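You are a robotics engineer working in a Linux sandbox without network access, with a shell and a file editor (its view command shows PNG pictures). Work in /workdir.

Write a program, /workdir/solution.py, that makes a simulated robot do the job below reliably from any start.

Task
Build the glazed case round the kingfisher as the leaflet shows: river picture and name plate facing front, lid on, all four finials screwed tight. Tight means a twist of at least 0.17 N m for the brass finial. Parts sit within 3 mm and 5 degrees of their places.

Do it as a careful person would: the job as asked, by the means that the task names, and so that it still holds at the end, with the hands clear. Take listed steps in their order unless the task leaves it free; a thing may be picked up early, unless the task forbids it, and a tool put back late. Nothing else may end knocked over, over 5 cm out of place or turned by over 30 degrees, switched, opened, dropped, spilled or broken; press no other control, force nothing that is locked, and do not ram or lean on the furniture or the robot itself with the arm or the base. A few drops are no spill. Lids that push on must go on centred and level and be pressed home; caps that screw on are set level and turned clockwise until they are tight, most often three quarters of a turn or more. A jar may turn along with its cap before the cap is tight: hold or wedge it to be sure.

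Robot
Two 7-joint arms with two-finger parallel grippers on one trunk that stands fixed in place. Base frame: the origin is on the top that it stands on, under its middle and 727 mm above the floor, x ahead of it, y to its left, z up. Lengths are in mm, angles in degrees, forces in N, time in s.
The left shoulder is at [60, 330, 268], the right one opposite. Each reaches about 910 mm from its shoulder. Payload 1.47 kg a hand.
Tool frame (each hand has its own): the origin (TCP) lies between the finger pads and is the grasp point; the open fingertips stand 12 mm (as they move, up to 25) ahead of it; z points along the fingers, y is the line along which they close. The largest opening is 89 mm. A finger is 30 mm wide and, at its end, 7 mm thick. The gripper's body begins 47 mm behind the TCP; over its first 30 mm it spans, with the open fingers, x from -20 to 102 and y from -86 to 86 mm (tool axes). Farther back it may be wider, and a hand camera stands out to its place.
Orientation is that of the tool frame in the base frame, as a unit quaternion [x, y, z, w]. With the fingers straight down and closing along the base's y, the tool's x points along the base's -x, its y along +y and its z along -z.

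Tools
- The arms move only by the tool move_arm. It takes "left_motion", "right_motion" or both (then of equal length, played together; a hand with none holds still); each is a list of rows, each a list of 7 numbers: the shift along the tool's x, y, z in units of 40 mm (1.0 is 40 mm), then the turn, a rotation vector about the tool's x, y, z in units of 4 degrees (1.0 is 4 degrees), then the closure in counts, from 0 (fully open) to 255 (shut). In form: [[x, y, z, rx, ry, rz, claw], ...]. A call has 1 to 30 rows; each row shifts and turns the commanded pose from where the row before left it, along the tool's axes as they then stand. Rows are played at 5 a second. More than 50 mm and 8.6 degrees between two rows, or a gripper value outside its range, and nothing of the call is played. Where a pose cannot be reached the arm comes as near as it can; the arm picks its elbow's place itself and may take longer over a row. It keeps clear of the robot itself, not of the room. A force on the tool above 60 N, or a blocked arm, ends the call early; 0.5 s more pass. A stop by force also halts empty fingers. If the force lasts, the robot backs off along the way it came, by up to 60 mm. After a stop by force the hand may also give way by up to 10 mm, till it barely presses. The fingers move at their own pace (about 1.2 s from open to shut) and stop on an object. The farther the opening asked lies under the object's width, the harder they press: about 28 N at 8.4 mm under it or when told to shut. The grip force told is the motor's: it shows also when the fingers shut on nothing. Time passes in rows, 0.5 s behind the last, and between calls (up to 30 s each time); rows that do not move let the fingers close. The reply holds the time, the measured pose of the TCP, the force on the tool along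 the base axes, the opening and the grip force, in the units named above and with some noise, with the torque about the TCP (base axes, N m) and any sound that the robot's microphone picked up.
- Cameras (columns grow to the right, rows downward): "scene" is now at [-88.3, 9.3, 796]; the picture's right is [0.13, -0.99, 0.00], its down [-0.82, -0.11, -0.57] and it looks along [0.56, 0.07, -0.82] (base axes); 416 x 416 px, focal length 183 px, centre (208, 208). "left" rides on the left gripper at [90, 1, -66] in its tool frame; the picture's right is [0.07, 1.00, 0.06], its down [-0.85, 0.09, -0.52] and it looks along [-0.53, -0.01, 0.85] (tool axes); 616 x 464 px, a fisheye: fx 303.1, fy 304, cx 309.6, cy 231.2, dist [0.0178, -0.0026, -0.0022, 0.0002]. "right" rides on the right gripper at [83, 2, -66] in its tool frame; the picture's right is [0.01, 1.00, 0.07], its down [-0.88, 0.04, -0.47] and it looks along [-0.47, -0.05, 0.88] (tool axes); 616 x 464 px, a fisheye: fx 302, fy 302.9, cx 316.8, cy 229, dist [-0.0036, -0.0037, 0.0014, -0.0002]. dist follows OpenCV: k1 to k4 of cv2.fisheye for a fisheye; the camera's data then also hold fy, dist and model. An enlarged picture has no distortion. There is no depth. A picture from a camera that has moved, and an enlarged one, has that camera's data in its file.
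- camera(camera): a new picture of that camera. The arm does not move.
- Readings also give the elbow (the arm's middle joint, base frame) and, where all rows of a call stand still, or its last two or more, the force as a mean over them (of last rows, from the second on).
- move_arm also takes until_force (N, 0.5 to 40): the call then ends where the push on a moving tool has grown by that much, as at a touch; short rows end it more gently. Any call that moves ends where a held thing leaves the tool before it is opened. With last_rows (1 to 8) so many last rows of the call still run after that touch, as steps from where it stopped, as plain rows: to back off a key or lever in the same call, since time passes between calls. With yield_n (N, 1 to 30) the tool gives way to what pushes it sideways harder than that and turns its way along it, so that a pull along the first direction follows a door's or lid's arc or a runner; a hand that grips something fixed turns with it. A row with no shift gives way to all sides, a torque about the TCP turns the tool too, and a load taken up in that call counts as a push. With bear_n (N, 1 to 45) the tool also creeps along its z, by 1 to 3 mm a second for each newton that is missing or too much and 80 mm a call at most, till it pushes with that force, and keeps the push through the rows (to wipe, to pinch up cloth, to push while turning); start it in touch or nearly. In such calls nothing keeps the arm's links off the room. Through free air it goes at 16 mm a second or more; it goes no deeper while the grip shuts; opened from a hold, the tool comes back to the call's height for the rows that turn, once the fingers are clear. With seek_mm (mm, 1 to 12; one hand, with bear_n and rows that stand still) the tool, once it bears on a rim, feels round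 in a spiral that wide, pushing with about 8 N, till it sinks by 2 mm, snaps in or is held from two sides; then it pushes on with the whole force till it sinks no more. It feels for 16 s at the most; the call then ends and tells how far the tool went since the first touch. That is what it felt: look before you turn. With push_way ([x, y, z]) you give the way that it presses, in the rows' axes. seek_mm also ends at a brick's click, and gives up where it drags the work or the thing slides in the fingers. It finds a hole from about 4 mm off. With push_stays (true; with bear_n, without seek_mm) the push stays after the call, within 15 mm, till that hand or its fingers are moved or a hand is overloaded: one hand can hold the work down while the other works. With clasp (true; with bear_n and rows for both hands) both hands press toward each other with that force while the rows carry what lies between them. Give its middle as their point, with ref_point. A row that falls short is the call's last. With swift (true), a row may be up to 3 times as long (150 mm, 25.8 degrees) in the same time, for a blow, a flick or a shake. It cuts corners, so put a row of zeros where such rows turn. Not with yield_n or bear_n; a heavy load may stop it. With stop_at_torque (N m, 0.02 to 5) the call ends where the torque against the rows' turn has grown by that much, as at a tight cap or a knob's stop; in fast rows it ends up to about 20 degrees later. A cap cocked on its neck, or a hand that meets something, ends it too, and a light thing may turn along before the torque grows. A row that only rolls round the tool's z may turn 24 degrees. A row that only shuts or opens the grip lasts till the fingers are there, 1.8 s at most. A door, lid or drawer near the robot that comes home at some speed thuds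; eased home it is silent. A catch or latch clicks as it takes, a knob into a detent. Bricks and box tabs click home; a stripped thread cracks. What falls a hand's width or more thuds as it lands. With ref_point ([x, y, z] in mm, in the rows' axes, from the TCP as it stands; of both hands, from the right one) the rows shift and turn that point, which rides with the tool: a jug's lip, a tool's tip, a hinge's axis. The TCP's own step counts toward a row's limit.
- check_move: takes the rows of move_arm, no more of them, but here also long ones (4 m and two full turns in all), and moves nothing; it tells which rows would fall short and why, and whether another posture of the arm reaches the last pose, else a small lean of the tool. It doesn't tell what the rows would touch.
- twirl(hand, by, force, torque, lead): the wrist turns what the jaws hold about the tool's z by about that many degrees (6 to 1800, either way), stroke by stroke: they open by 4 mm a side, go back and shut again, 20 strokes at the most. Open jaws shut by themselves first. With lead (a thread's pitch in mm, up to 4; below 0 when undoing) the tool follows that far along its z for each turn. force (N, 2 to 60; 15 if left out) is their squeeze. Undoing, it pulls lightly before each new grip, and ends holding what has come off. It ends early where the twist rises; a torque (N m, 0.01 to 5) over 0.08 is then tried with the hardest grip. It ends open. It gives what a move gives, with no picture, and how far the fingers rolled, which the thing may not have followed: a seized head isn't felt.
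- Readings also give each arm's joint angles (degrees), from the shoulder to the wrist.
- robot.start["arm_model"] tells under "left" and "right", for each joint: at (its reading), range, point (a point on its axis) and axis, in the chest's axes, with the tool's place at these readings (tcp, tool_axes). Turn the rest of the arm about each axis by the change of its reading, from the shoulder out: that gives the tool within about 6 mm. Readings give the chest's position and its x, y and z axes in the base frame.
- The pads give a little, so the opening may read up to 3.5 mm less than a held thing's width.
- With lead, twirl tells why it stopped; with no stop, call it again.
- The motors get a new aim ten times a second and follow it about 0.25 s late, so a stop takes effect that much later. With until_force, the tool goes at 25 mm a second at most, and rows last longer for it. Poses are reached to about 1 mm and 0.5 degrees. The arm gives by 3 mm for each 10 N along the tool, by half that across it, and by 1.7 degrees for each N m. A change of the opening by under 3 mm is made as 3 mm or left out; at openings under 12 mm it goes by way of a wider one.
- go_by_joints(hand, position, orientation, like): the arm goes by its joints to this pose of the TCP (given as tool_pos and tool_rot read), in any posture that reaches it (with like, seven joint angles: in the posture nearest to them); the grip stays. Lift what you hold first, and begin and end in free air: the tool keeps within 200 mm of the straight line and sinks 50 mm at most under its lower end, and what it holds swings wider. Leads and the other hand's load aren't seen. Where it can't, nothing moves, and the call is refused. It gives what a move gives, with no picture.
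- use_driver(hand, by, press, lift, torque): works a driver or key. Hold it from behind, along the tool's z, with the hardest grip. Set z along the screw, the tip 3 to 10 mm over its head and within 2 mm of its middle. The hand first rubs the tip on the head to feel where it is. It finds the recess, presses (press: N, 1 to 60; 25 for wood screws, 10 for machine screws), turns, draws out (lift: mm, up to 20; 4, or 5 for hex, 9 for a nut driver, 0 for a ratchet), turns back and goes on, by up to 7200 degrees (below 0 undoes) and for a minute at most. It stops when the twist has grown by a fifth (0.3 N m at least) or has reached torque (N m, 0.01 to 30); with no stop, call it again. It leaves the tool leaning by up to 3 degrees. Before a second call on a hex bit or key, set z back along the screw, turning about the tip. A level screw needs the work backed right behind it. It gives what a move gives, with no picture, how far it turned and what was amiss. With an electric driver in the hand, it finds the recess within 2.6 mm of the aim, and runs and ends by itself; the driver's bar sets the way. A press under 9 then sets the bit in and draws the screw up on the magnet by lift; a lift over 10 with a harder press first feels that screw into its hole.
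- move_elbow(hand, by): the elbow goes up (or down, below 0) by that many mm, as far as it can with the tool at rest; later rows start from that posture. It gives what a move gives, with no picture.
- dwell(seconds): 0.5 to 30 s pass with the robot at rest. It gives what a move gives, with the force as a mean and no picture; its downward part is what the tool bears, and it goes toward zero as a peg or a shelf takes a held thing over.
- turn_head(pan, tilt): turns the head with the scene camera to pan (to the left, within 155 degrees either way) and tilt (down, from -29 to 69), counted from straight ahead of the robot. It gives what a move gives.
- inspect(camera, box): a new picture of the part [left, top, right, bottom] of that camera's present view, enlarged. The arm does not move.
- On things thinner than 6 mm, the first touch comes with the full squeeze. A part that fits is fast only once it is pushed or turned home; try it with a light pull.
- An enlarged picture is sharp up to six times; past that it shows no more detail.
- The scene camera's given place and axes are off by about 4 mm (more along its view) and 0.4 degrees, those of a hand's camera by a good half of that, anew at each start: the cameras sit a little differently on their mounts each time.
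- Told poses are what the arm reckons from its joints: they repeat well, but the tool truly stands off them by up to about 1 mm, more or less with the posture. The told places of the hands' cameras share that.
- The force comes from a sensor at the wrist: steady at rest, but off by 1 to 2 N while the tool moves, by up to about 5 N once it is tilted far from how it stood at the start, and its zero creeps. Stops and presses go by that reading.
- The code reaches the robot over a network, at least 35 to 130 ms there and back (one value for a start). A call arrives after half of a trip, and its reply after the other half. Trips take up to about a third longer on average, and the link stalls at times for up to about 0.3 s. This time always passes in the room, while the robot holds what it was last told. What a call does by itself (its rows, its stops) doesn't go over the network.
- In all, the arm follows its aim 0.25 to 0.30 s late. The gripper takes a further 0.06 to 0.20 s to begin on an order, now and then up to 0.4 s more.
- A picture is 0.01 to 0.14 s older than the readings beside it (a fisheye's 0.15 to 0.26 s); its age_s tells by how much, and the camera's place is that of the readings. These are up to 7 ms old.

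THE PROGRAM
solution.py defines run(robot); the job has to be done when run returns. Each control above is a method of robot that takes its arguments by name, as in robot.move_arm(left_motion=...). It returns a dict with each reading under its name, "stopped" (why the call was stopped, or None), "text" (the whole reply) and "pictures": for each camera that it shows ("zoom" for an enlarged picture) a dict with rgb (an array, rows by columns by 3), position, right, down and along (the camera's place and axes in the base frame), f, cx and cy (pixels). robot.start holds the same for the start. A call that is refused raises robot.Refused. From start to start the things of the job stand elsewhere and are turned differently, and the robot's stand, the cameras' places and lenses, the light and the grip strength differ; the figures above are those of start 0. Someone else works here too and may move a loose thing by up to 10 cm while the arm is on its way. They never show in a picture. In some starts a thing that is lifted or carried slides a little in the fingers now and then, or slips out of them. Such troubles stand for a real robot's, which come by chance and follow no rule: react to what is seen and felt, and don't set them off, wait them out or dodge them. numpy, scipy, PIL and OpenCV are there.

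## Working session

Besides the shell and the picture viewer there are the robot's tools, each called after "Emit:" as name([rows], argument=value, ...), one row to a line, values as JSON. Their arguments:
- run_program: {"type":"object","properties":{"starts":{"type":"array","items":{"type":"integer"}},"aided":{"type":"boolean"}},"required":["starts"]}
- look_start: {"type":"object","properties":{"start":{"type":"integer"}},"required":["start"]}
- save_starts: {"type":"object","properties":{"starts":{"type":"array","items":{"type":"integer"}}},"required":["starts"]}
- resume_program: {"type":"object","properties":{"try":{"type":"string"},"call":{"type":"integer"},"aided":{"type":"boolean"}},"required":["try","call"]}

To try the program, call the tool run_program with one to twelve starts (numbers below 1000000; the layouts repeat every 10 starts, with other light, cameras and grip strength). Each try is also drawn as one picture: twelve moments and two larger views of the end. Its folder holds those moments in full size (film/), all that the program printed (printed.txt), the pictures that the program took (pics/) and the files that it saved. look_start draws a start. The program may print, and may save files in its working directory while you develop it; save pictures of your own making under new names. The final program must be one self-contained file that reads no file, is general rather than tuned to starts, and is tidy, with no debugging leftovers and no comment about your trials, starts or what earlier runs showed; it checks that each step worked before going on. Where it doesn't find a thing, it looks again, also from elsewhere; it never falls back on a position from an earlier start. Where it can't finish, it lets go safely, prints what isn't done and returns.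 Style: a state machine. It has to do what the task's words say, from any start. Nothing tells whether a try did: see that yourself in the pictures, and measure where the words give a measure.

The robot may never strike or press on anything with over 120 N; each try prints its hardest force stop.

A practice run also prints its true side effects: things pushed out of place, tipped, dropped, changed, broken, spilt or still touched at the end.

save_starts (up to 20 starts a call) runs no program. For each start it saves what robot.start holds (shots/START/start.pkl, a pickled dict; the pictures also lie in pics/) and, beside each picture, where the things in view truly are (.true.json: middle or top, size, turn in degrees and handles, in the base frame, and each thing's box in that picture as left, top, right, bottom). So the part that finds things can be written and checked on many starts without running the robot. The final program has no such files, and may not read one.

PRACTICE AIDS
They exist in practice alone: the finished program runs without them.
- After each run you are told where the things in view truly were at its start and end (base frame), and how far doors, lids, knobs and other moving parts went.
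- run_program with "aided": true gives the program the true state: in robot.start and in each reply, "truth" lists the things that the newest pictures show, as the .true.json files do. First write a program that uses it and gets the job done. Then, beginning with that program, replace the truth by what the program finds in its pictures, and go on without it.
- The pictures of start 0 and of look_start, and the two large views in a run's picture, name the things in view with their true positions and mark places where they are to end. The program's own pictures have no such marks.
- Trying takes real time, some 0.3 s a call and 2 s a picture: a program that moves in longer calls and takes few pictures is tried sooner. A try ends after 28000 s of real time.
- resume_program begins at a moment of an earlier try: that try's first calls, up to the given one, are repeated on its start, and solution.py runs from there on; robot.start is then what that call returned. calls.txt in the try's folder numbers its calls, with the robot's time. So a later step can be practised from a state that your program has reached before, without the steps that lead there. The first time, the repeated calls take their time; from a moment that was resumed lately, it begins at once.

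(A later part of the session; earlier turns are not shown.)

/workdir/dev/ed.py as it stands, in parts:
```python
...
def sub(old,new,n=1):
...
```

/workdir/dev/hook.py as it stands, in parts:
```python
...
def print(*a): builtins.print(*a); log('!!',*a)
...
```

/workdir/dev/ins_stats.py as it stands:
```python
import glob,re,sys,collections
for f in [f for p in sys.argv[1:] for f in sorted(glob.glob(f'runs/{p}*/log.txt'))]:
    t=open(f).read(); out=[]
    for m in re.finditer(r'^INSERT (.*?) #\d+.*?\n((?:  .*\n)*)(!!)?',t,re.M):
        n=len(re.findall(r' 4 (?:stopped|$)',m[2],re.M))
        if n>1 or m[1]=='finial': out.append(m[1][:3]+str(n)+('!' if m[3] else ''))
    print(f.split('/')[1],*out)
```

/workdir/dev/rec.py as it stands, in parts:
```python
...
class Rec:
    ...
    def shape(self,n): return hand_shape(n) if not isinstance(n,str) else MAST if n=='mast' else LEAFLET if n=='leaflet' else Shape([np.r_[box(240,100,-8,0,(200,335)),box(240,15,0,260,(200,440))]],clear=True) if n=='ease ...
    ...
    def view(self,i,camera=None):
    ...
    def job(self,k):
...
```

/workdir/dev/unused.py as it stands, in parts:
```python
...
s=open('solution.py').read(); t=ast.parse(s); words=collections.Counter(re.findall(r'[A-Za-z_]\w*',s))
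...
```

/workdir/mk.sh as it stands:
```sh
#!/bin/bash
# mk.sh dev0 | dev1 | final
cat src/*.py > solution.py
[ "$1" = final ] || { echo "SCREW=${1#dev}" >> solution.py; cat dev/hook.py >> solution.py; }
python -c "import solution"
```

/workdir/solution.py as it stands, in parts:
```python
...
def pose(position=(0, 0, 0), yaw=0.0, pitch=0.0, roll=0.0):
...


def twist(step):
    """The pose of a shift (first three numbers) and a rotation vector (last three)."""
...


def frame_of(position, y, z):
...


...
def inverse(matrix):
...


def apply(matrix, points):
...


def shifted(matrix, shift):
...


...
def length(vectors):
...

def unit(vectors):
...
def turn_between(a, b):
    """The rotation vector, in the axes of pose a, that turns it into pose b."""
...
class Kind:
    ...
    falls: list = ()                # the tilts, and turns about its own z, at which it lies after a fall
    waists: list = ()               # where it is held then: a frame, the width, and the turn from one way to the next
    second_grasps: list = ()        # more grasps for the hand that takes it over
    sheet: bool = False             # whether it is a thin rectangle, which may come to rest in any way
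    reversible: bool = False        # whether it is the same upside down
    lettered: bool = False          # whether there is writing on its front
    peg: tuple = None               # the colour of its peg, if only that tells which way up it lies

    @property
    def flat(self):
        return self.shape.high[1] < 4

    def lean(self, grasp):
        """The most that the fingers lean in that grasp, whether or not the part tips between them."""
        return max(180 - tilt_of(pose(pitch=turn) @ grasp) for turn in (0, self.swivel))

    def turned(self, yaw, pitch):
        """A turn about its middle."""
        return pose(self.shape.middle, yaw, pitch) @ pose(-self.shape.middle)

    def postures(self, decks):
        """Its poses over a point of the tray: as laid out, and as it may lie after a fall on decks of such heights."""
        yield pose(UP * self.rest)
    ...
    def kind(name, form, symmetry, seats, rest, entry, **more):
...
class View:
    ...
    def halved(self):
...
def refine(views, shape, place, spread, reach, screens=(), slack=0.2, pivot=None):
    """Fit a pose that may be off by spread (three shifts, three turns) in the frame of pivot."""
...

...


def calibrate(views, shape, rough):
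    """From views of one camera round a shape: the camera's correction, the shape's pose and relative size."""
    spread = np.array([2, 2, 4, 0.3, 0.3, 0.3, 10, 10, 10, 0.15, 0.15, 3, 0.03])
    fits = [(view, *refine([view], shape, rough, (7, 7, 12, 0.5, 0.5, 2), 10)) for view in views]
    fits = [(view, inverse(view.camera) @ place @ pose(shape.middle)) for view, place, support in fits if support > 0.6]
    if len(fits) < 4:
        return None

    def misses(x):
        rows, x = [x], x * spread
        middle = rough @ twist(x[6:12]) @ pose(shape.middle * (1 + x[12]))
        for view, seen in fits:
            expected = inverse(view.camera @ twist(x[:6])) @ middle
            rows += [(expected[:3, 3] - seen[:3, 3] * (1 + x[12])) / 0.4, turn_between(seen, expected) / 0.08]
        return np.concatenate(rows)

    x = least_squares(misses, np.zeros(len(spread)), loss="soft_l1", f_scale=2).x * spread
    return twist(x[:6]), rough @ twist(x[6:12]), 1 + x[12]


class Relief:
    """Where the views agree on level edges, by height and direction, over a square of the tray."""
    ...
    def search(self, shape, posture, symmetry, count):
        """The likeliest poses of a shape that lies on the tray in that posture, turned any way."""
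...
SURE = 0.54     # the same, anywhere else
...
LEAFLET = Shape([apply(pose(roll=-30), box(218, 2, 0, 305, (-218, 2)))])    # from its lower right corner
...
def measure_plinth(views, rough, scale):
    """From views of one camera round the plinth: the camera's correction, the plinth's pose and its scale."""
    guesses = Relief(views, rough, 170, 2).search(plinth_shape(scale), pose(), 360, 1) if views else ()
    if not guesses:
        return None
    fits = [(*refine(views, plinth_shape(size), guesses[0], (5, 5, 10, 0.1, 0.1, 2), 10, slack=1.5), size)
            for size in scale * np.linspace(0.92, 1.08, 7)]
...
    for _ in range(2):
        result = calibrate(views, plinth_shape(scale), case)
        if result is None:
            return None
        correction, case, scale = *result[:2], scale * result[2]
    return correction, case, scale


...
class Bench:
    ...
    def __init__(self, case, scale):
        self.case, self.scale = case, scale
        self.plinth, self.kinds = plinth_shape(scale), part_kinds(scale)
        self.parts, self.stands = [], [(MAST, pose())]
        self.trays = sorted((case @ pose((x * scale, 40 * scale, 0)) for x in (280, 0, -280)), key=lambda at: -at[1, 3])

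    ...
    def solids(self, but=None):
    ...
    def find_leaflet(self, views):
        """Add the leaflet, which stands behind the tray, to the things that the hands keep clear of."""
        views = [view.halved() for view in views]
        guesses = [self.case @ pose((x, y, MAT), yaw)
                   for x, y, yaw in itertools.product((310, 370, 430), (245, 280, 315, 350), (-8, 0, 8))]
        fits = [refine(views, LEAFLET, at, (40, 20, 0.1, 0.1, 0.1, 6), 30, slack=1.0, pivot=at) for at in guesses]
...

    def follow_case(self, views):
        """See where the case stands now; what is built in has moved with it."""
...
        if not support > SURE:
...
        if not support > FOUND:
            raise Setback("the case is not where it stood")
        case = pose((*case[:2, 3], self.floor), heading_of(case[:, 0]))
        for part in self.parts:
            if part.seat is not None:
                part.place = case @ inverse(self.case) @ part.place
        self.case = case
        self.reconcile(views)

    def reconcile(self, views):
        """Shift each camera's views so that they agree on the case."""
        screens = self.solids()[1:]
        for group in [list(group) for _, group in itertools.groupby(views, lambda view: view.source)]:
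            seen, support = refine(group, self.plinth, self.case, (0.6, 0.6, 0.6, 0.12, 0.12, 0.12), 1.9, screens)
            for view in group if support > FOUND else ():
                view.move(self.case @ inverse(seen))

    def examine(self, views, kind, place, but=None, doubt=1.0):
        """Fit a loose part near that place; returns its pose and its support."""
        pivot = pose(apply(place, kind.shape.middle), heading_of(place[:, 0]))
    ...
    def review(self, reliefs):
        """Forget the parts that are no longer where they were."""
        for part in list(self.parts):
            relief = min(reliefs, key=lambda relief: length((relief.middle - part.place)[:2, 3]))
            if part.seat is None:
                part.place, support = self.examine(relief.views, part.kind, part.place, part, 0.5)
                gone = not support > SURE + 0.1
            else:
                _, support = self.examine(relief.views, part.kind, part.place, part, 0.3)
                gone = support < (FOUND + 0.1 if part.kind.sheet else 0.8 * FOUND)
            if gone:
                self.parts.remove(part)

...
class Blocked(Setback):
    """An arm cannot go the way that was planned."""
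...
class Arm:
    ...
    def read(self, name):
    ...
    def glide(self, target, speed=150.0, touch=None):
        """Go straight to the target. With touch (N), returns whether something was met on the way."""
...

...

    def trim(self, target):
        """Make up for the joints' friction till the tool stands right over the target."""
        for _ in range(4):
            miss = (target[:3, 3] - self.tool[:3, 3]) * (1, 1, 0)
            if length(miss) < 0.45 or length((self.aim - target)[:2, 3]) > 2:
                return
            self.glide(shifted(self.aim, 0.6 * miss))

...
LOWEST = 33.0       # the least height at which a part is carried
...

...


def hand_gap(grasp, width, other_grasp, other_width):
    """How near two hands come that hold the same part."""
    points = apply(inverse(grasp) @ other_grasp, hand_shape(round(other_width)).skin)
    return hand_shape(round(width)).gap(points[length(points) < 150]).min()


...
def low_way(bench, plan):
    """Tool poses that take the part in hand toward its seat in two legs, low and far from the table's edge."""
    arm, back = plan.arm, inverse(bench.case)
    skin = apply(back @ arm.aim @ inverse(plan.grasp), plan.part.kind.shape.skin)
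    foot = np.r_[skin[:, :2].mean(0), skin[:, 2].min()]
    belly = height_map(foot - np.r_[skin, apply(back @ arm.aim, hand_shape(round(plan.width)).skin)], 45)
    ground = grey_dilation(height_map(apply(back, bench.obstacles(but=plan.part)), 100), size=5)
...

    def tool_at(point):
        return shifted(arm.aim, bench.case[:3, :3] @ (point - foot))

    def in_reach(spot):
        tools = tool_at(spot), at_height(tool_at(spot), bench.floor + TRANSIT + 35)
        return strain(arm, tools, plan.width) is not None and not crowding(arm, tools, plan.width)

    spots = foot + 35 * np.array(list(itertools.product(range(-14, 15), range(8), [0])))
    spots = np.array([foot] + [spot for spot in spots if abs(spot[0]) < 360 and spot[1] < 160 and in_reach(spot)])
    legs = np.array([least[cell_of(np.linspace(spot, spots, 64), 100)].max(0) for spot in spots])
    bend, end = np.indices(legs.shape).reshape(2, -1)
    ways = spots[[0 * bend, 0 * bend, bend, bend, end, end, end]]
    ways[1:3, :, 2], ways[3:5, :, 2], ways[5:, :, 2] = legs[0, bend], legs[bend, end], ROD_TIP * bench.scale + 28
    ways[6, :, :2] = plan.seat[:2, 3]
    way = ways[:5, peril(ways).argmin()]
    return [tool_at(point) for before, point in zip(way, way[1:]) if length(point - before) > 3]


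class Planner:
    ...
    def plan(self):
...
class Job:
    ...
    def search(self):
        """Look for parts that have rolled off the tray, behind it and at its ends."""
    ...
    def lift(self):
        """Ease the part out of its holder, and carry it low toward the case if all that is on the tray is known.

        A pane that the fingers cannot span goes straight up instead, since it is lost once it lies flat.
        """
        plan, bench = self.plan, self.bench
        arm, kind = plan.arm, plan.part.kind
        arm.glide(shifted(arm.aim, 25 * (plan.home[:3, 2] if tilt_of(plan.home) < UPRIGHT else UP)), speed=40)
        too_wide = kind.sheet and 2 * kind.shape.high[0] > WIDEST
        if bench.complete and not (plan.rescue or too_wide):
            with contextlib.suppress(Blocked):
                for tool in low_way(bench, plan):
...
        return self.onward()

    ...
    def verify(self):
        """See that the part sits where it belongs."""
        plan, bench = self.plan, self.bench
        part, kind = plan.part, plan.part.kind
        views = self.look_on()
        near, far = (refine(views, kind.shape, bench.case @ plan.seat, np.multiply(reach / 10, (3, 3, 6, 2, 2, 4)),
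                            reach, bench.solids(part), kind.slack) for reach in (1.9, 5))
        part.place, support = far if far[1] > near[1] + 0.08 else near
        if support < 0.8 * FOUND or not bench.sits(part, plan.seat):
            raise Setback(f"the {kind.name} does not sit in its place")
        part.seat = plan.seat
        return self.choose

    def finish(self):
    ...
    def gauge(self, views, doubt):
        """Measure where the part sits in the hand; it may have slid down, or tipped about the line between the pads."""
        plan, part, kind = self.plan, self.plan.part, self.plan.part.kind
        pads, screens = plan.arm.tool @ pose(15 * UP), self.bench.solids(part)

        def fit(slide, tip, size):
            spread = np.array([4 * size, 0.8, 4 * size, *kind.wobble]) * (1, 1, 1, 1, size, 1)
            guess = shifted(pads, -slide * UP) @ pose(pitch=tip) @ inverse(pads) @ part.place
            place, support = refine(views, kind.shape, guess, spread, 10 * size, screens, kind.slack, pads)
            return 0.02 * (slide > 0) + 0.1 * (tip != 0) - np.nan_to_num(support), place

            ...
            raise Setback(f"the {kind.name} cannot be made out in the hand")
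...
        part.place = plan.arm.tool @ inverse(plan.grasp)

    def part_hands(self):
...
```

```bash
cd /workdir && cat dev/ed.py && cat > /tmp/e.py <<'E'
exec(open('dev/ed.py').read())
sub('''        self.stands.append((LEAFLET, max(fits, key=lambda fit: np.nan_to_num(fit[1]))[0]))''',
    '''        self.stands.append((LEAFLET, best_fit(fits)[0]))''')
sub('''        screens = self.solids()[1:]
        case, support = refine(views, self.plinth, self.case, (3, 3, 0.3, 0.05, 0.05, 1.5), 5, screens)
        if not support > SURE:
            guesses = [self.case] + Relief(views, self.case, 240, 2).search(self.plinth, pose(), 360, 4)
            fits = [refine(views, self.plinth, guess, (10, 10, 0.3, 0.05, 0.05, 5), 14, screens)
                    for guess in guesses if length(turn_between(guess, self.case)) < 60]
            case, support = max([(case, support)] + fits, key=lambda fit: np.nan_to_num(fit[1]))
''','''        near, far = (3, 3, 0.3, 0.05, 0.05, 1.5), (20, 20, 0.3, 0.05, 0.05, 8)
        case, support = refine(views, self.plinth, self.case, near, 5, self.solids()[1:])
        if not support > SURE:
            coarse = [view.halved() for view in views]
            guesses = [self.case @ pose((x, y, 0)) for x, y in itertools.product(range(-90, 91, 30), repeat=2)]
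            guesses += Relief(views, self.case, 240, 2).search(self.plinth, pose(), 360, 12)
            rough, _ = best_fit(refine(coarse, self.plinth, guess, far, 25, slack=1.0)
                                for guess in guesses if length(turn_between(guess, self.case)) < 60)
            case, support = best_fit([(case, support), refine(views, self.plinth, rough, near, 5)])
''')
sub('''    case, _, scale = max(fits, key=lambda fit: fit[1])''','''    case, _, scale = best_fit(fits)''')
sub('''def calibrate(views, shape, rough):''','''def best_fit(fits):
    """Of tuples that begin with a pose and its support, the best one."""
    return max(fits, key=lambda fit: np.nan_to_num(fit[1]))


def calibrate(views, shape, rough):''')
sub('''    least = (grey_dilation(ground, footprint=belly > -1e3, structure=belly) + 15).clip(max(foot[2], LOWEST))
''','''    sag = 15 + plan.part.kind.shape.high[2] / 10      # the part may slide down in the fingers
    least = (grey_dilation(ground, footprint=belly > -1e3, structure=belly) + sag).clip(max(foot[2], LOWEST))
''')
sub('''                for tool in low_way(bench, plan):
                    arm.glide(tool)
''','''                for tool in low_way(bench, plan):
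                    arm.grope(tool)
''')
sub('''    def trim(self, target):''','''    def grope(self, target):
        """Go straight to the target, by touch unless it lies overhead; back off from what is met."""
        start, way = self.aim, unit((target - self.aim)[:3, 3])
        if self.glide(target, touch=4 if way[2] < 0.9 else None):
            self.glide(shifted(self.aim, -way * min(length((self.aim - start)[:3, 3]), 30)), speed=40)
            raise Blocked("something is in the way")

    def trim(self, target):''')
sub('''        part.place, plan.grasp = place, inverse(place) @ plan.arm.tool
''','''        plan.grasp = inverse(place) @ plan.arm.tool
        if kind.sheet and not plan.rescue:
            plan.grasp = flush(plan.grasp)
        part.place = plan.arm.tool @ inverse(plan.grasp)
''')
sub('''def hand_gap(grasp, width, other_grasp, other_width):''','''def flush(grasp):
    """A measured grasp of a pane, with the pads no farther out of its plane than the arm's own errors explain."""
    flat = frame_of(grasp[:3, 3] * (1, 0, 1), (0, np.sign(grasp[1, 1]), 0), unit(grasp[:3, 2] * (1, 0, 1)))
    return flat @ twist(np.r_[apply(inverse(flat), grasp[:3, 3]), turn_between(flat, grasp)].clip(-0.6, 0.6))


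def hand_gap(grasp, width, other_grasp, other_width):''')
E
python /tmp/e.py && ./mk.sh final && python dev/unused.py; awk 'length>120' solution.py
cat > /tmp/a.py <<'E'
exec(open('dev/rec.py').read())
R=Rec('045_start155')
k=[i for i,s in enumerate(R.snaps) if s['call']==431][0]; J=R.job(k); c=J.bench.case
t=time.time(); J.bench.follow_case([R.view(i) for i in (90,91,92)]); print((inverse(c)@J.bench.case)[:3,3],turn_between(c,J.bench.case),time.time()-t)
R=Rec('045_start157')
for S in R.snaps:
    if S['state']=='insert' and R.K[S['parts'][S['plan'][1]][0]].sheet:
        g=S['plan'][2]; f=flush(g); print(g[:3,3],f[:3,3],turn_between(g,f))
E
python /tmp/a.py
```

```text
import glob
def sub(old,new,n=1):
    hits=[f for f in sorted(glob.glob('/workdir/src/*.py'))+['/workdir/dev/hook.py'] if old in open(f).read()]
    assert len(hits)==1,(hits,old)
    s=open(hits[0]).read(); assert s.count(old)==n,(s.count(old),old)
    open(hits[0],'w').write(s.replace(old,new))
def method(name,new,indent=4):
    """replace a def (to the next line of the same or lower indent)"""
    import re
    pat=re.compile(r'^%sdef %s\(.*?\n(?=\n+ {0,%d}\S|\n*\Z)'%(' '*indent,name,indent),re.S|re.M)
    hits=[f for f in sorted(glob.glob('/workdir/src/*.py')) if pat.search(open(f).read())]
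    assert len(hits)==1,(hits,name)
    s=open(hits[0]).read(); assert len(pat.findall(s))==1,name
    open(hits[0],'w').write(pat.sub(lambda m:new.lstrip('\n'),s))
fn run
[43.04 21.46  0.  ] [ 0.   0.  -1.2] 6.6423187255859375
[ -1.38  -2.05 115.13] [ -1.38  -0.6  115.13] [ 0.   -0.    1.17]
[ -1.58  -2.63 115.17] [ -1.58  -0.6  115.17] [ 0.   -0.    1.25]
[ -1.86  -2.31 115.25] [ -1.86  -0.6  115.25] [ 0.   -0.    1.21]
[ -1.78  -2.6  115.18] [ -1.78  -0.6  115.18] [-0.    0.    1.18]
[ -2.04  -2.02 115.05] [ -2.04  -0.6  115.05] [ 0.43 -0.    1.26]
[ -1.84  -2.5  114.91] [ -1.84  -0.6  114.91] [-0.    0.    1.18]
[  2.27  -0.37 118.  ] [  2.27  -0.37 118.  ] [ 0. -0. -0.]
[ -0.24   0.76 118.95] [ -0.24   0.6  118.95] [ 0.  0. -0.]
[ -1.52  -0.25 119.41] [ -1.52  -0.25 119.41] [-0. -0.  0.]
```

```bash
cd /workdir && cat > /tmp/e.py <<'E'
exec(open('dev/ed.py').read())
sub('''        """See that the part sits where it belongs."""''','''        """See that the part sits where it belongs; if the case has been jolted, look everything over again."""''')
sub('''        part.seat = plan.seat
        return self.choose
''','''        part.seat = plan.seat
        return self.wake if bench.jolted else self.choose
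''')
sub('''    @property
    def complete(self):''','''    @property
    def jolted(self):
        """Whether the case has moved since the parts were last reviewed."""
        return length((self.case - self.reviewed)[:3, 3]) > 5

    @property
    def complete(self):''')
sub('''        self.case, self.scale = case, scale
''','''        self.case, self.reviewed, self.scale = case, case, scale
''')
sub('''        """Forget the parts that are no longer where they were."""
''','''        """Forget the parts that are no longer where they were."""
        self.reviewed = self.case
''')
E
python /tmp/e.py && ./mk.sh final && python dev/unused.py; awk 'length>120' solution.py; ./mk.sh dev0
```

```text
fn run
```

Emit:
run_program(starts=[155,157,156,158,160,161,162,163])

```text
start 155: the program ran to its end; ended at 1865 s after 1534 calls; force stops 0; side effects: none; picture: runs/046_start155/film.png
truly, at the start (base frame, mm): case plinth middle [436.0, 48.0, 91.0], turned 46.0 degrees; grooved pillar middle [362.0, -121.0, 67.0], turned -127.0 degrees; grooved pillar middle [306.0, -137.0, 67.0], turned -112.0 degrees; grooved pillar middle [316.0, -80.0, 67.0], turned 62.0 degrees; grooved pillar middle [266.0, -110.0, 67.0], turned -71.0 degrees; painted backdrop middle [233.0, -27.0, 69.0], turned 46.0 degrees; narrow pane middle [133.0, -130.0, 69.0], turned 46.0 degrees; narrow pane middle [186.0, -182.0, 69.0], turned 46.0 degrees; wide pane middle [157.0, -5.0, 69.0], turned 46.0 degrees; kingfisher middle [597.0, 131.0, 66.0], turned 46.0 degrees; reed tuft middle [658.0, 195.0, 56.0], turned -90.0 degrees; river pebble middle [704.0, 242.0, 23.0], turned 55.0 degrees; kingfisher name plate middle [248.0, -235.0, 23.0], turned -134.0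 degrees; case lid middle [519.0, 318.0, 27.0], turned 46.0 degrees; brass finial middle [544.0, 177.0, 17.0], turned -32.0 degrees; brass finial middle [563.0, 209.0, 17.0], turned 5.0 degrees
truly, at the end (base frame, mm): case plinth middle [436.0, 48.0, 91.0], turned 46.0 degrees; grooved pillar middle [342.0, 31.0, 98.0], turned -44.0 degrees; grooved pillar middle [521.0, 76.0, 98.0], turned -43.0 degrees; grooved pillar middle [451.0, 144.0, 98.0], turned 45.0 degrees; grooved pillar middle [410.0, -37.0, 98.0], turned -46.0 degrees; painted backdrop middle [396.0, 87.0, 100.0], turned 46.0 degrees; narrow pane middle [486.0, 110.0, 100.0], turned 136.0 degrees; narrow pane middle [376.0, -3.0, 100.0], turned 136.0 degrees; wide pane middle [465.0, 20.0, 100.0], turned 46.0 degrees; kingfisher middle [429.0, 51.0, 85.0], turned 46.0 degrees; reed tuft middle [451.0, 103.0, 78.0], turned 77.0 degrees; river pebble middle [411.0, 18.0, 46.0], turned 6.0 degrees; kingfisher name plate middle [482.0, 3.0, 45.0], turned 46.0 degrees; case lid middle [431.0, 53.0, 175.0], turned 46.0 degrees; brass finial middle [410.0, -37.0, 187.0], turned -116.0 degrees; brass finial middle [520.0, 76.0, 187.0], turned -72.0 degrees
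carry: stopped in row 4 (right hand): the held thing left the tool; the commanded pose is now the measured one
align: the name plate slipped out of the fingers
insert: the name plate does not find its way in
verify: the name plate does not sit in its place
approach: the finial is not where it was
The case is built and all four finials are tight.
sim 1865 real 2781 press None

start 157: the program ran to its end; ended at 1196 s after 864 calls; force stops 0; side effects: none; picture: runs/046_start157/film.png
truly, at the start (base frame, mm): case plinth middle [445.0, 30.0, 90.0], turned 44.0 degrees; grooved pillar middle [356.0, -125.0, 67.0], turned -136.0 degrees; grooved pillar middle [331.0, -162.0, 67.0], turned 99.0 degrees; grooved pillar middle [310.0, -99.0, 67.0], turned -125.0 degrees; grooved pillar middle [271.0, -124.0, 67.0], turned 16.0 degrees; painted backdrop middle [241.0, -39.0, 68.0], turned 44.0 degrees; narrow pane middle [138.0, -140.0, 68.0], turned 44.0 degrees; narrow pane middle [189.0, -193.0, 68.0], turned 44.0 degrees; wide pane middle [165.0, -16.0, 68.0], turned 44.0 degrees; kingfisher middle [608.0, 108.0, 65.0], turned 44.0 degrees; reed tuft middle [671.0, 170.0, 55.0], turned 32.0 degrees; river pebble middle [718.0, 215.0, 23.0], turned 31.0 degrees; kingfisher name plate middle [250.0, -248.0, 22.0], turned -136.0 degrees; case lid middle [535.0, 296.0, 26.0], turned 44.0 degrees; brass finial middle [559.0, 162.0, 17.0], turned 159.0 degrees; brass finial middle [602.0, 188.0, 17.0], turned -10.0 degrees
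truly, at the end (base frame, mm): case plinth middle [445.0, 30.0, 90.0], turned 44.0 degrees; grooved pillar middle [417.0, -55.0, 97.0], turned -137.0 degrees; grooved pillar middle [350.0, 14.0, 97.0], turned 136.0 degrees; grooved pillar middle [530.0, 56.0, 97.0], turned -46.0 degrees; grooved pillar middle [463.0, 125.0, 97.0], turned 44.0 degrees; painted backdrop middle [406.0, 70.0, 99.0], turned 45.0 degrees; narrow pane middle [497.0, 90.0, 99.0], turned -46.0 degrees; narrow pane middle [384.0, -20.0, 99.0], turned -46.0 degrees; wide pane middle [474.0, 1.0, 99.0], turned 44.0 degrees; kingfisher middle [438.0, 33.0, 84.0], turned 45.0 degrees; reed tuft middle [462.0, 84.0, 77.0], turned -166.0 degrees; river pebble middle [420.0, 0.0, 45.0], turned -134.0 degrees; kingfisher name plate middle [490.0, -16.0, 44.0], turned 44.0 degrees; case lid middle [440.0, 34.0, 175.0], turned 44.0 degrees; brass finial middle [463.0, 124.0, 185.0], turned 88.0 degrees; brass finial middle [530.0, 55.0, 185.0], turned -60.0 degrees
The case is built and all four finials are tight.
sim 1196 real 1765 press None

start 156: the program ran to its end; ended at 1160 s after 854 calls; force stops 0; side effects: none; picture: runs/046_start156/film.png
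truly, at the start (base frame, mm): case plinth middle [442.0, -10.0, 89.0], turned 39.0 degrees; grooved pillar middle [346.0, -169.0, 65.0], turned -145.0 degrees; grooved pillar middle [285.0, -215.0, 65.0], turned 55.0 degrees; grooved pillar middle [300.0, -129.0, 65.0], turned -116.0 degrees; grooved pillar middle [255.0, -148.0, 65.0], turned -37.0 degrees; painted backdrop middle [232.0, -61.0, 67.0], turned 39.0 degrees; narrow pane middle [120.0, -152.0, 67.0], turned 39.0 degrees; narrow pane middle [167.0, -210.0, 67.0], turned 39.0 degrees; wide pane middle [159.0, -30.0, 67.0], turned 39.0 degrees; kingfisher middle [612.0, 55.0, 64.0], turned 39.0 degrees; reed tuft middle [680.0, 111.0, 54.0], turned 41.0 degrees; river pebble middle [731.0, 152.0, 21.0], turned 66.0 degrees; kingfisher name plate middle [223.0, -270.0, 20.0], turned -141.0 degrees; case lid middle [555.0, 249.0, 25.0], turned 39.0 degrees; brass finial middle [564.0, 86.0, 15.0], turned 76.0 degrees; brass finial middle [612.0, 120.0, 15.0], turned -55.0 degrees
truly, at the end (base frame, mm): case plinth middle [442.0, -9.0, 89.0], turned 40.0 degrees; grooved pillar middle [407.0, -91.0, 96.0], turned -51.0 degrees; grooved pillar middle [345.0, -16.0, 96.0], turned 40.0 degrees; grooved pillar middle [529.0, 10.0, 96.0], turned -49.0 degrees; grooved pillar middle [468.0, 84.0, 96.0], turned -51.0 degrees; painted backdrop middle [407.0, 34.0, 98.0], turned 39.0 degrees; narrow pane middle [498.0, 47.0, 98.0], turned 129.0 degrees; narrow pane middle [376.0, -53.0, 98.0], turned 129.0 degrees; wide pane middle [468.0, -41.0, 98.0], turned 40.0 degrees; kingfisher middle [435.0, -5.0, 82.0], turned 39.0 degrees; reed tuft middle [463.0, 45.0, 76.0], turned 81.0 degrees; river pebble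 middle [414.0, -37.0, 43.0], turned -9.0 degrees; kingfisher name plate middle [483.0, -58.0, 43.0], turned 40.0 degrees; case lid middle [438.0, -4.0, 173.0], turned 39.0 degrees; brass finial middle [345.0, -16.0, 184.0], turned 19.0 degrees; brass finial middle [407.0, -91.0, 184.0], turned -51.0 degrees
The case is built and all four finials are tight.
sim 1160 real 1752 press None

start 158: the program ran to its end; ended at 1834 s after 1535 calls; force stops 0; side effects: none; picture: runs/046_start158/film.png
truly, at the start (base frame, mm): case plinth middle [466.0, 7.0, 87.0], turned 48.0 degrees; grooved pillar middle [386.0, -151.0, 64.0], turned -132.0 degrees; grooved pillar middle [335.0, -218.0, 64.0], turned -47.0 degrees; grooved pillar middle [342.0, -111.0, 64.0], turned -132.0 degrees; grooved pillar middle [301.0, -179.0, 64.0], turned -87.0 degrees; painted backdrop middle [266.0, -73.0, 66.0], turned 48.0 degrees; narrow pane middle [169.0, -178.0, 66.0], turned 48.0 degrees; narrow pane middle [224.0, -228.0, 66.0], turned 48.0 degrees; wide pane middle [190.0, -53.0, 66.0], turned 48.0 degrees; kingfisher middle [623.0, 95.0, 63.0], turned 42.0 degrees; reed tuft middle [683.0, 159.0, 53.0], turned 3.0 degrees; river pebble middle [726.0, 207.0, 20.0], turned -99.0 degrees; kingfisher name plate middle [287.0, -280.0, 20.0], turned -132.0 degrees; case lid middle [540.0, 277.0, 24.0], turned 48.0 degrees; brass finial middle [569.0, 120.0, 14.0], turned 23.0 degrees; brass finial middle [601.0, 190.0, 14.0], turned -118.0 degrees
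truly, at the end (base frame, mm): case plinth middle [466.0, 7.0, 87.0], turned 48.0 degrees; grooved pillar middle [549.0, 38.0, 94.0], turned -42.0 degrees; grooved pillar middle [443.0, -78.0, 94.0], turned 47.0 degrees; grooved pillar middle [478.0, 103.0, 94.0], turned -131.0 degrees; grooved pillar middle [372.0, -14.0, 94.0], turned -43.0 degrees; painted backdrop middle [426.0, 44.0, 96.0], turned 48.0 degrees; narrow pane middle [514.0, 70.0, 96.0], turned -43.0 degrees; narrow pane middle [407.0, -46.0, 96.0], turned -42.0 degrees; wide pane middle [496.0, -20.0, 96.0], turned 48.0 degrees; kingfisher middle [459.0, 10.0, 81.0], turned 49.0 degrees; reed tuft middle [479.0, 63.0, 75.0], turned 165.0 degrees; river pebble middle [442.0, -24.0, 42.0], turned 104.0 degrees; kingfisher name plate middle [513.0, -36.0, 42.0], turned 47.0 degrees; case lid middle [461.0, 11.0, 171.0], turned 48.0 degrees; brass finial middle [372.0, -13.0, 182.0], turned -76.0 degrees; brass finial middle [478.0, 102.0, 182.0], turned -156.0 degrees
lift: the part slipped out of the fingers
carry: the part slipped out of the fingers
lift: the part slipped out of the fingers
lift: the part slipped out of the fingers
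The case is built and all four finials are tight.
sim 1834 real 2749 press None

start 160: the program ran to its end; ended at 1283 s after 931 calls; force stops 0; side effects: none; picture: runs/046_start160/film.png
truly, at the start (base frame, mm): case plinth middle [525.0, 31.0, 88.0], turned 58.0 degrees; grooved pillar middle [460.0, -137.0, 64.0], turned -18.0 degrees; grooved pillar middle [451.0, -173.0, 64.0], turned 106.0 degrees; grooved pillar middle [407.0, -124.0, 64.0], turned 135.0 degrees; grooved pillar middle [390.0, -159.0, 64.0], turned -119.0 degrees; painted backdrop middle [261.0, -78.0, 66.0], turned 58.0 degrees; narrow pane middle [263.0, -206.0, 66.0], turned 58.0 degrees; narrow pane middle [326.0, -246.0, 66.0], turned 58.0 degrees; wide pane middle [340.0, -84.0, 66.0], turned 58.0 degrees; kingfisher middle [666.0, 146.0, 63.0], turned 58.0 degrees; reed tuft middle [713.0, 221.0, 53.0], turned 19.0 degrees; river pebble middle [748.0, 276.0, 20.0], turned -65.0 degrees; kingfisher name plate middle [398.0, -286.0, 19.0], turned -122.0 degrees; case lid middle [551.0, 313.0, 24.0], turned 58.0 degrees; brass finial middle [596.0, 193.0, 14.0], turned 88.0 degrees; brass finial middle [631.0, 232.0, 14.0], turned -64.0 degrees
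truly, at the end (base frame, mm): case plinth middle [525.0, 31.0, 88.0], turned 57.0 degrees; grooved pillar middle [516.0, -57.0, 95.0], turned -32.0 degrees; grooved pillar middle [435.0, -5.0, 95.0], turned 148.0 degrees; grooved pillar middle [603.0, 76.0, 95.0], turned 147.0 degrees; grooved pillar middle [521.0, 128.0, 95.0], turned -121.0 degrees; painted backdrop middle [479.0, 61.0, 97.0], turned 57.0 degrees; narrow pane middle [562.0, 102.0, 97.0], turned 147.0 degrees; narrow pane middle [476.0, -31.0, 97.0], turned -33.0 degrees; wide pane middle [560.0, 10.0, 97.0], turned 57.0 degrees; kingfisher middle [517.0, 32.0, 82.0], turned 58.0 degrees; reed tuft middle [529.0, 88.0, 75.0], turned 120.0 degrees; river pebble middle [507.0, -4.0, 42.0], turned -135.0 degrees; kingfisher name plate middle [578.0, -4.0, 42.0], turned 57.0 degrees; case lid middle [519.0, 35.0, 173.0], turned 57.0 degrees; brass finial middle [516.0, -58.0, 183.0], turned -11.0 degrees; brass finial middle [602.0, 76.0, 183.0], turned -112.0 degrees
insert: the name plate does not find its way in
The case is built and all four finials are tight.
sim 1283 real 1944 press None

start 161: the program ran to its end; ended at 1207 s after 875 calls; force stops 0; side effects: none; picture: runs/046_start161/film.png
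truly, at the start (base frame, mm): case plinth middle [451.0, -5.0, 92.0], turned 37.0 degrees; grooved pillar middle [331.0, -140.0, 67.0], turned 130.0 degrees; grooved pillar middle [302.0, -178.0, 67.0], turned -144.0 degrees; grooved pillar middle [291.0, -109.0, 67.0], turned 124.0 degrees; grooved pillar middle [248.0, -163.0, 67.0], turned -15.0 degrees; painted backdrop middle [159.0, -14.0, 69.0], turned 37.0 degrees; narrow pane middle [114.0, -137.0, 69.0], turned 37.0 degrees; narrow pane middle [160.0, -198.0, 69.0], turned 37.0 degrees; wide pane middle [232.0, -48.0, 69.0], turned 37.0 degrees; kingfisher middle [629.0, 54.0, 66.0], turned 37.0 degrees; reed tuft middle [701.0, 109.0, 56.0], turned -52.0 degrees; river pebble middle [755.0, 149.0, 22.0], turned -162.0 degrees; kingfisher name plate middle [214.0, -263.0, 21.0], turned -145.0 degrees; case lid middle [579.0, 256.0, 26.0], turned 37.0 degrees; brass finial middle [584.0, 98.0, 16.0], turned -129.0 degrees; brass finial middle [611.0, 125.0, 16.0], turned -34.0 degrees
truly, at the end (base frame, mm): case plinth middle [451.0, -5.0, 92.0], turned 37.0 degrees; grooved pillar middle [351.0, -8.0, 99.0], turned -143.0 degrees; grooved pillar middle [411.0, -88.0, 99.0], turned -143.0 degrees; grooved pillar middle [482.0, 90.0, 99.0], turned 38.0 degrees; grooved pillar middle [542.0, 11.0, 99.0], turned 37.0 degrees; painted backdrop middle [418.0, 41.0, 101.0], turned 37.0 degrees; narrow pane middle [513.0, 51.0, 101.0], turned -53.0 degrees; narrow pane middle [382.0, -48.0, 101.0], turned 127.0 degrees; wide pane middle [477.0, -39.0, 101.0], turned 37.0 degrees; kingfisher middle [445.0, 0.0, 85.0], turned 37.0 degrees; reed tuft middle [475.0, 49.0, 78.0], turned 58.0 degrees; river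 pebble middle [421.0, -32.0, 45.0], turned 113.0 degrees; kingfisher name plate middle [491.0, -57.0, 44.0], turned 37.0 degrees; case lid middle [447.0, 1.0, 179.0], turned 37.0 degrees; brass finial middle [351.0, -8.0, 190.0], turned -177.0 degrees; brass finial middle [411.0, -87.0, 190.0], turned -132.0 degrees
The case is built and all four finials are tight.
sim 1207 real 1772 press None

start 162: the program ran to its end; ended at 1205 s after 851 calls; force stops 0; side effects: none; picture: runs/046_start162/film.png
truly, at the start (base frame, mm): case plinth middle [535.0, -4.0, 88.0], turned 54.0 degrees; grooved pillar middle [451.0, -179.0, 64.0], turned -118.0 degrees; grooved pillar middle [418.0, -217.0, 64.0], turned 58.0 degrees; grooved pillar middle [422.0, -136.0, 64.0], turned 148.0 degrees; grooved pillar middle [386.0, -184.0, 64.0], turned 119.0 degrees; painted backdrop middle [343.0, -106.0, 66.0], turned 54.0 degrees; narrow pane middle [257.0, -222.0, 66.0], turned 54.0 degrees; narrow pane middle [317.0, -266.0, 66.0], turned 54.0 degrees; wide pane middle [264.0, -94.0, 66.0], turned 54.0 degrees; kingfisher middle [684.0, 100.0, 63.0], turned 54.0 degrees; reed tuft middle [736.0, 171.0, 53.0], turned 17.0 degrees; river pebble middle [775.0, 224.0, 20.0], turned 2.0 degrees; kingfisher name plate middle [385.0, -311.0, 19.0], turned -126.0 degrees; case lid middle [581.0, 275.0, 24.0], turned 54.0 degrees; brass finial middle [628.0, 126.0, 14.0], turned -109.0 degrees; brass finial middle [659.0, 172.0, 14.0], turned -97.0 degrees
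truly, at the end (base frame, mm): case plinth middle [534.0, -4.0, 88.0], turned 53.0 degrees; grooved pillar middle [615.0, 35.0, 95.0], turned -127.0 degrees; grooved pillar middle [442.0, -34.0, 95.0], turned 53.0 degrees; grooved pillar middle [537.0, 93.0, 95.0], turned 53.0 degrees; grooved pillar middle [519.0, -91.0, 95.0], turned -127.0 degrees; painted backdrop middle [490.0, 30.0, 97.0], turned 53.0 degrees; narrow pane middle [576.0, 64.0, 97.0], turned -37.0 degrees; narrow pane middle [481.0, -63.0, 97.0], turned -37.0 degrees; wide pane middle [567.0, -27.0, 97.0], turned 53.0 degrees; kingfisher middle [527.0, -2.0, 82.0], turned 55.0 degrees; reed tuft middle [543.0, 53.0, 75.0], turned 127.0 degrees; river pebble middle [514.0, -37.0, 42.0], turned -74.0 degrees; kingfisher name plate middle [586.0, -42.0, 42.0], turned 52.0 degrees; case lid middle [529.0, 1.0, 173.0], turned 53.0 degrees; brass finial middle [442.0, -33.0, 183.0], turned -178.0 degrees; brass finial middle [615.0, 35.0, 183.0], turned -156.0 degrees
The case is built and all four finials are tight.
sim 1205 real 1776 press None

start 163: the program ran to its end; ended at 1188 s after 867 calls; force stops 0; side effects: none; picture: runs/046_start163/film.png
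truly, at the start (base frame, mm): case plinth middle [456.0, 20.0, 88.0], turned 39.0 degrees; grooved pillar middle [342.0, -144.0, 64.0], turned -153.0 degrees; grooved pillar middle [287.0, -189.0, 64.0], turned -102.0 degrees; grooved pillar middle [322.0, -98.0, 64.0], turned -154.0 degrees; grooved pillar middle [275.0, -111.0, 64.0], turned 77.0 degrees; painted backdrop middle [239.0, -32.0, 66.0], turned 39.0 degrees; narrow pane middle [124.0, -126.0, 66.0], turned 39.0 degrees; narrow pane middle [173.0, -186.0, 66.0], turned 39.0 degrees; wide pane middle [164.0, -1.0, 66.0], turned 39.0 degrees; kingfisher middle [630.0, 87.0, 63.0], turned 39.0 degrees; reed tuft middle [701.0, 144.0, 52.0], turned -152.0 degrees; river pebble middle [752.0, 187.0, 18.0], turned 150.0 degrees; kingfisher name plate middle [230.0, -248.0, 18.0], turned -141.0 degrees; case lid middle [572.0, 286.0, 22.0], turned 39.0 degrees; brass finial middle [553.0, 151.0, 12.0], turned 114.0 degrees; brass finial middle [630.0, 176.0, 12.0], turned -147.0 degrees
truly, at the end (base frame, mm): case plinth middle [455.0, 21.0, 88.0], turned 39.0 degrees; grooved pillar middle [419.0, -63.0, 95.0], turned -141.0 degrees; grooved pillar middle [356.0, 14.0, 95.0], turned -51.0 degrees; grooved pillar middle [545.0, 39.0, 95.0], turned 130.0 degrees; grooved pillar middle [482.0, 116.0, 95.0], turned 128.0 degrees; painted backdrop middle [419.0, 65.0, 97.0], turned 39.0 degrees; narrow pane middle [513.0, 78.0, 97.0], turned -51.0 degrees; narrow pane middle [387.0, -25.0, 97.0], turned 129.0 degrees; wide pane middle [482.0, -12.0, 97.0], turned 39.0 degrees; kingfisher middle [448.0, 25.0, 82.0], turned 38.0 degrees; reed tuft middle [477.0, 75.0, 75.0], turned -42.0 degrees; river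 pebble middle [427.0, -8.0, 41.0], turned 75.0 degrees; kingfisher name plate middle [497.0, -30.0, 41.0], turned 39.0 degrees; case lid middle [451.0, 26.0, 175.0], turned 39.0 degrees; brass finial middle [545.0, 40.0, 186.0], turned 44.0 degrees; brass finial middle [482.0, 117.0, 186.0], turned -175.0 degrees
The case is built and all four finials are tight.
sim 1188 real 1775 press None
```

```bash
cd /workdir && rm -rf /tmp/src_046; cp -r src /tmp/src_046; python dev/ins_stats.py 045 046; grep -c "something is in the way" runs/046*/log.txt | tr '\n' ' '; for f in runs/046*/log.txt; do awk '/^[A-Z]/{s=$1" "$2} /touch/ && s~/LIFT/{print FILENAME, s, $0}' $f; done | cut -c1-170; cut -c1-130 runs/046_start160/log.txt | sed -n '7,44p'; grep -n -E "name plate|^!!|height" runs/046_start160/log.txt | cut -c1-130 | sed -n 12,28p; n=$(grep -n "^PRESS name" runs/046_start160/log.txt | cut -d: -f1); sed -n "$((n-6)),$((n+3))p" runs/046_start160/log.txt | cut -c1-130
```

```text
045_start148 fin1 fin1 fin1 fin1
045_start150 fin1 fin1 fin1 fin1
045_start151 nam2 fin2 fin1 fin1 fin1
045_start152 fin1 fin2 fin1 fin1
045_start153 nam2 fin1 fin2 fin1 fin1
045_start155
045_start157 bac13! bac13! bac13! bac13! bac13! bac11 fin1 fin1 fin1 fin1
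045_start159 fin1 fin1 fin1 fin1
046_start155 nam13! fin1 fin1 fin1 fin1
046_start156 fin2 fin2 fin1 fin1
046_start157 fin1 fin1 fin1 fin1
046_start158 fin2 fin1 fin1 fin1
046_start160 nam13! nam4 fin1 fin1 fin1 fin1
046_start161 fin2 fin2 fin1 fin1
046_start162 fin1 fin1 fin2 fin1
046_start163 fin2 fin1 fin1 fin1
runs/046_start155/log.txt:0 runs/046_start156/log.txt:0 runs/046_start157/log.txt:0 runs/046_start158/log.txt:0 runs/046_start160/log.txt:0 runs/046_start161/log.txt:0 runs/046_start162/log.txt:0 runs/046_start163/log.txt:0    [('lid', 252, 121, 7, 0), ('bac', -233, 154, 4, 2), ('wid', -196, 84, 4, 3), ('nar', -341, 9, 4, 3), ('nar', -340, 84, 4, 3), (
CHOOSE  #150 t 129 real 237
  plan right name plate lean 0 room 20.0 9.0 [  0.  -71.9  27.2] 
APPROACH name plate #150 t 129 real 238
    #151 r move P [-469.7 -146.1  377.4] F [-0.1  0.3 -0.1] w 64.1   
  fit0 name plate v[22] q 0.97 [-0.3  0.3  0. ] [0.2 0.  0.2]
    #155 r move P [-335.7  -71.2   70.6] F [0.3 0.5 0.1] w 64.1   
  fit1 name plate v[23] q 0.96 [ 0.6 -1.   0.2] [0.3 0.  0.2]
    #158 r move P [-336.7  -70.    70.7] F [0.  0.3 0.6] w 64.1   
PICK name plate #158 t 160 real 263
    #159 r move P [-336.3  -70.3   40.7] F [0.  0.3 0.3] w 64.1  6 
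    #160 r move P [-336.9  -69.1   40.6] F [0.1 0.1 0.3] w 64.1   
    #161 r move P [-336.5  -69.9   40.6] F [0.  0.1 0.4] w 64.1   
    #162 r move P [-336.4  -70.    40.6] F [0.  0.2 0.5] w 52.0   
LIFT name plate #162 t 165 real 270
    #163 r move P [-336.6  -69.4   66.1] F [ 0.2  0.1 -0.2] w 52.0   
    #164 r move P [-337.   -69.2   69.7] F [ 0.1  0.6 -0.1] w 52.0   
    #165 r move P [-336.9  -34.1   69.9] F [-0.1  0.2  0.3] w 52.0  4 
    #166 r move P [-336.1  -33.7  180.3] F [ 0.1  0.2 -0.2] w 52.0   
    #167 r move P [-126.   106.2  180.9] F [0.1 0.1 0. ] w 52.0  4 
CARRY name plate #167 t 182 real 294
    #168 r move P [-125.3  106.2  289.9] F [0.1 0.2 0.1] w 52.0   
ALIGN name plate #170 t 191 real 306
  fit2 plinth v[24, 25, 26] q 0.72 [0.1 0.3 0.1] [ 0.  -0.1  0. ]
  fit3 plinth v[24] q 0.89 [-0.5  0.3  0.9] [-0.1 -0.1  0. ]
  fit4 plinth v[25, 26] q 0.82 [-0.8 -0.7 -0.6] [-0.  -0.1 -0. ]
  fit5 name plate v[24, 25, 26] q 0.71 [-0.2 -0.8  0. ] [ 0.4 -3.7 -0.1]
    #176 r move P [  1.  -72.9  93.6] F [0.5 0.  0.4] w 52.0   
  fit6 plinth v[27] q 0.91 [-0.9  0.3  0.9] [ 0.  -0.1 -0. ]
  fit7 plinth v[28, 29] q 0.83 [-0.7 -0.6 -0.6] [ 0.  -0.1 -0. ]
  fit8 name plate v[27, 28, 29] q 0.75 [-0.2 -0.7  1.5] [-0.2  0.2 -0.2]
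    #181 r move P [  2.  -72.   75.7] F [0.1 0.1 0.2] w 52.0  6 
INSERT name plate #181 t 199 real 324
    #182 r move P [  2.1 -71.9  76.1] F [0.4 0.2 0.3] w 52.0   
    #183 r move P [  1.4 -70.8  76. ] F [0.3 0.1 0.2] w 52.0   
    #184 r move P [  2.  -71.9  76.2] F [0.3 0.2 0. ] w 52.0   
    #185 r move P [  1.3 -70.9  75.7] F [0.3 0.3 0. ] w 52.0   
    #186 r move P [  1.7 -71.4  75.6] F [0.3 0.2 0.1] w 52.0   
108:!! insert: the name plate does not find its way in
109:RECOVER name plate #249 t 264 real 437
111:CARRY name plate #250 t 266 real 439
113:ALIGN name plate #253 t 269 real 444
117:  fit12 name plate v[30, 31, 32] q 0.74 [ 0.8  1.  -0.8] [-0.1 -0.3  0.2]
121:  fit15 name plate v[33, 34, 35] q 0.79 [ 1.2  0.8 -1.4] [-0.6 -0.4 -0.6]
123:INSERT name plate #264 t 278 real 459
136:PRESS name plate #276 t 291 real 485
137:  height 0.7
138:RELEASE name plate #276 t 291 real 485
142:VERIFY name plate #279 t 295 real 492
146:  fit19 name plate v[36, 37, 38] q 0.89 [-0.4  0.5 -0.5] [-0.1 -0.1  0.2]
147:  fit20 name plate v[36, 37, 38] q 0.89 [-0.4  0.5 -0.5] [-0.1 -0.3  0.3]
183:  height 0.8
227:  height -0.1
272:  height -0.4
319:  height -0.3
    #271 r move P [ -0.3 -72.3  73.9] F [ 0.4  0.6 -0.2] w 52.0   
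    #272 r move P [  0.3 -72.4  71.3] F [0.7 0.7 0.7] w 52.0  4 stopped in row 4 (right hand): touch
    #273 r move P [ -0.  -72.1  74.3] F [0.6 0.4 0.3] w 52.0   
    #274 r move P [ -1.3 -74.   73.8] F [0.5 0.3 0.4] w 52.0   
    #275 r move P [ -1.8 -73.1  73.6] F [0.5 0.4 0.4] w 52.0   
    #276 r move P [ -1.4 -73.6  63. ] F [1.5 0.7 1.3] w 52.0  4 stopped in row 7 (right hand): touch
PRESS name plate #276 t 291 real 485
  height 0.7
RELEASE name plate #276 t 291 real 485
    #277 r move P [ -1.8 -73.3  63.1] F [0.5 0.8 0.5] w 64.1   
```

```bash
cd /workdir && grep -n -E "name plate|^!!|height|\('nam" runs/046_start155/log.txt | cut -c1-130 | sed -n 1,75p
```

```text
6:   [('lid', 251, 121, 8, 0), ('bac', -195, 83, 3, 3), ('wid', -233, 152, 4, 4), ('nar', -339, 83, 4, 3), ('nar', -339, 9, 5, 3),
8:  plan right name plate lean 36 room 20.0 5.6 [  0.  -71.5  27.1] 
9:APPROACH name plate #147 t 135 real 240
11:  fit0 name plate v[22] q 0.95 [ 0.   0.4 -0. ] [-0.1  0.   0.1]
13:  fit1 name plate v[23] q 0.97 [-0.3  0.2 -0.5] [-0.4  0.  -0.1]
15:PICK name plate #155 t 164 real 264
18:LIFT name plate #157 t 168 real 271
24:CARRY name plate #162 t 185 real 295
26:!! carry: stopped in row 4 (right hand): the held thing left the tool; the commanded pose is now the measured one
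27:RECOVER name plate #163 t 186 real 298
28:CARRY name plate #163 t 186 real 298
29:ALIGN name plate #168 t 195 real 310
30:!! align: the name plate slipped out of the fingers
31:RECOVER name plate #168 t 195 real 310
35:   [('lid', 251, 121, 8, 0), ('bac', -195, 83, 3, 3), ('wid', -232, 152, 4, 4), ('nar', -339, 83, 4, 3), ('nar', -339, 9, 4, 3)
37:  plan right name plate lean 104 room 1.8 6.6 [  0.  -71.5  27.1] RELAY
38:APPROACH name plate #319 t 286 real 542
40:  fit2 name plate v[36] q 0.94 [-0.1 -0.8 -0.2] [3.1 0.1 0.5]
42:  fit3 name plate v[37] q 0.91 [-0.2 -1.4 -0.2] [ 2.5 -0.1 -0.6]
44:PICK name plate #327 t 336 real 593
48:LIFT name plate #330 t 341 real 603
50:PRESENT name plate #331 t 342 real 607
54:  fit4 name plate v[38, 39] q 0.86 [-0.4  0.1  1.3] [ 0.2 -1.1  0.6]
55:HAND_OVER name plate #356 t 369 real 647
58:  fit5 name plate v[40, 41] q 0.76 [-0.3 -0.4  1. ] [-0.2 -0.7 -0.3]
60:  fit6 name plate v[42, 43] q 0.77 [ 1.2  0.  -0.4] [ 0.3 -2.4  0.3]
66:CARRY name plate #375 t 401 real 690
67:ALIGN name plate #377 t 409 real 701
71:  fit10 name plate v[44, 45, 46] q 0.82 [-1.2  0.3  1.4] [-0.5 -0.   0.2]
75:  fit13 name plate v[47, 48, 49] q 0.72 [-0.1 -0.1 -0.4] [-0.9 -0.5 -0.6]
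77:INSERT name plate #388 t 418 real 718
141:!! insert: the name plate does not find its way in
142:RECOVER name plate #451 t 480 real 835
144:CARRY name plate #452 t 481 real 837
146:ALIGN name plate #455 t 485 real 842
150:  fit17 name plate v[50, 51, 52] q 0.81 [-0.1 -0.2  0.5] [ 0.7 -0.3 -0. ]
154:  fit20 name plate v[53, 54, 55] q 0.73 [ 0.2 -0.1 -1. ] [-0.6 -0.2  0. ]
156:INSERT name plate #466 t 494 real 859
162:PRESS name plate #471 t 500 real 868
163:  height 0.2
164:RELEASE name plate #471 t 500 real 868
168:VERIFY name plate #474 t 504 real 874
172:  fit24 name plate v[56, 57, 58] q 0.65 [ 0.2 -0.7 -0.6] [ 0.1  0.1 -0.1]
173:  fit25 name plate v[56, 57, 58] q 0.80 [ 0.2 -0.7  3.3] [0.5 0.2 0. ]
174:!! verify: the name plate does not sit in its place
175:RECOVER name plate #478 t 506 real 878
179:   [('lid', 251, 121, 8, 0), ('wid', -233, 151, 4, 5), ('nar', -339, 82, 4, 4), ('nar', -339, 7, 5, 4), ('pil', -232, 4, 0, 0)
181:  plan right name plate lean 174 room 20.0 18.0 [  0.  -71.5  27.1] RELAY
182:APPROACH name plate #628 t 601 real 1083
183:  fit26 name plate v[71] q 0.92 [-0.3 -0.4  0.1] [0.4 0.3 0.2]
185:  fit27 name plate v[72] q 0.91 [-0.3 -1.2  0.4] [-1.2 -0.   0.1]
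187:PICK name plate #635 t 646 real 1112
190:LIFT name plate #637 t 650 real 1116
192:PRESENT name plate #638 t 651 real 1118
195:  fit28 name plate v[73, 74] q 0.74 [ 2.8 -0.7 -3.5] [-0.2 -1.  -0.1]
196:HAND_OVER name plate #653 t 669 real 1141
200:  fit29 name plate v[75, 76] q 0.79 [-1.1  0.9  0.5] [0.4 2.5 0.4]
202:  fit30 name plate v[77, 78] q 0.81 [-0.6  0.3  0.6] [ 0.6 -0.1  0.5]
208:CARRY name plate #682 t 709 real 1186
209:ALIGN name plate #687 t 716 real 1194
213:  fit34 name plate v[79, 80, 81] q 0.75 [0.2 0.2 0.1] [0.7 0.8 0.3]
217:  fit37 name plate v[82, 83, 84] q 0.78 [ 0.3  0.1 -1.3] [ 0.  -2.  -0.1]
219:INSERT name plate #698 t 725 real 1209
226:PRESS name plate #704 t 731 real 1216
227:  height 0.6
228:RELEASE name plate #704 t 731 real 1216
232:VERIFY name plate #707 t 736 real 1222
236:  fit41 name plate v[85, 86, 87] q 0.73 [ 0.  -0.5 -0.4] [0.1 0.  0. ]
237:  fit42 name plate v[85, 86, 87] q 0.74 [ 0.  -0.4 -0.4] [0.5 0.1 0. ]
275:  height -0.8
323:  height -0.1
367:  height -0.3
412:  height -0.6
456:  height -0.6
500:  height -0.7
```

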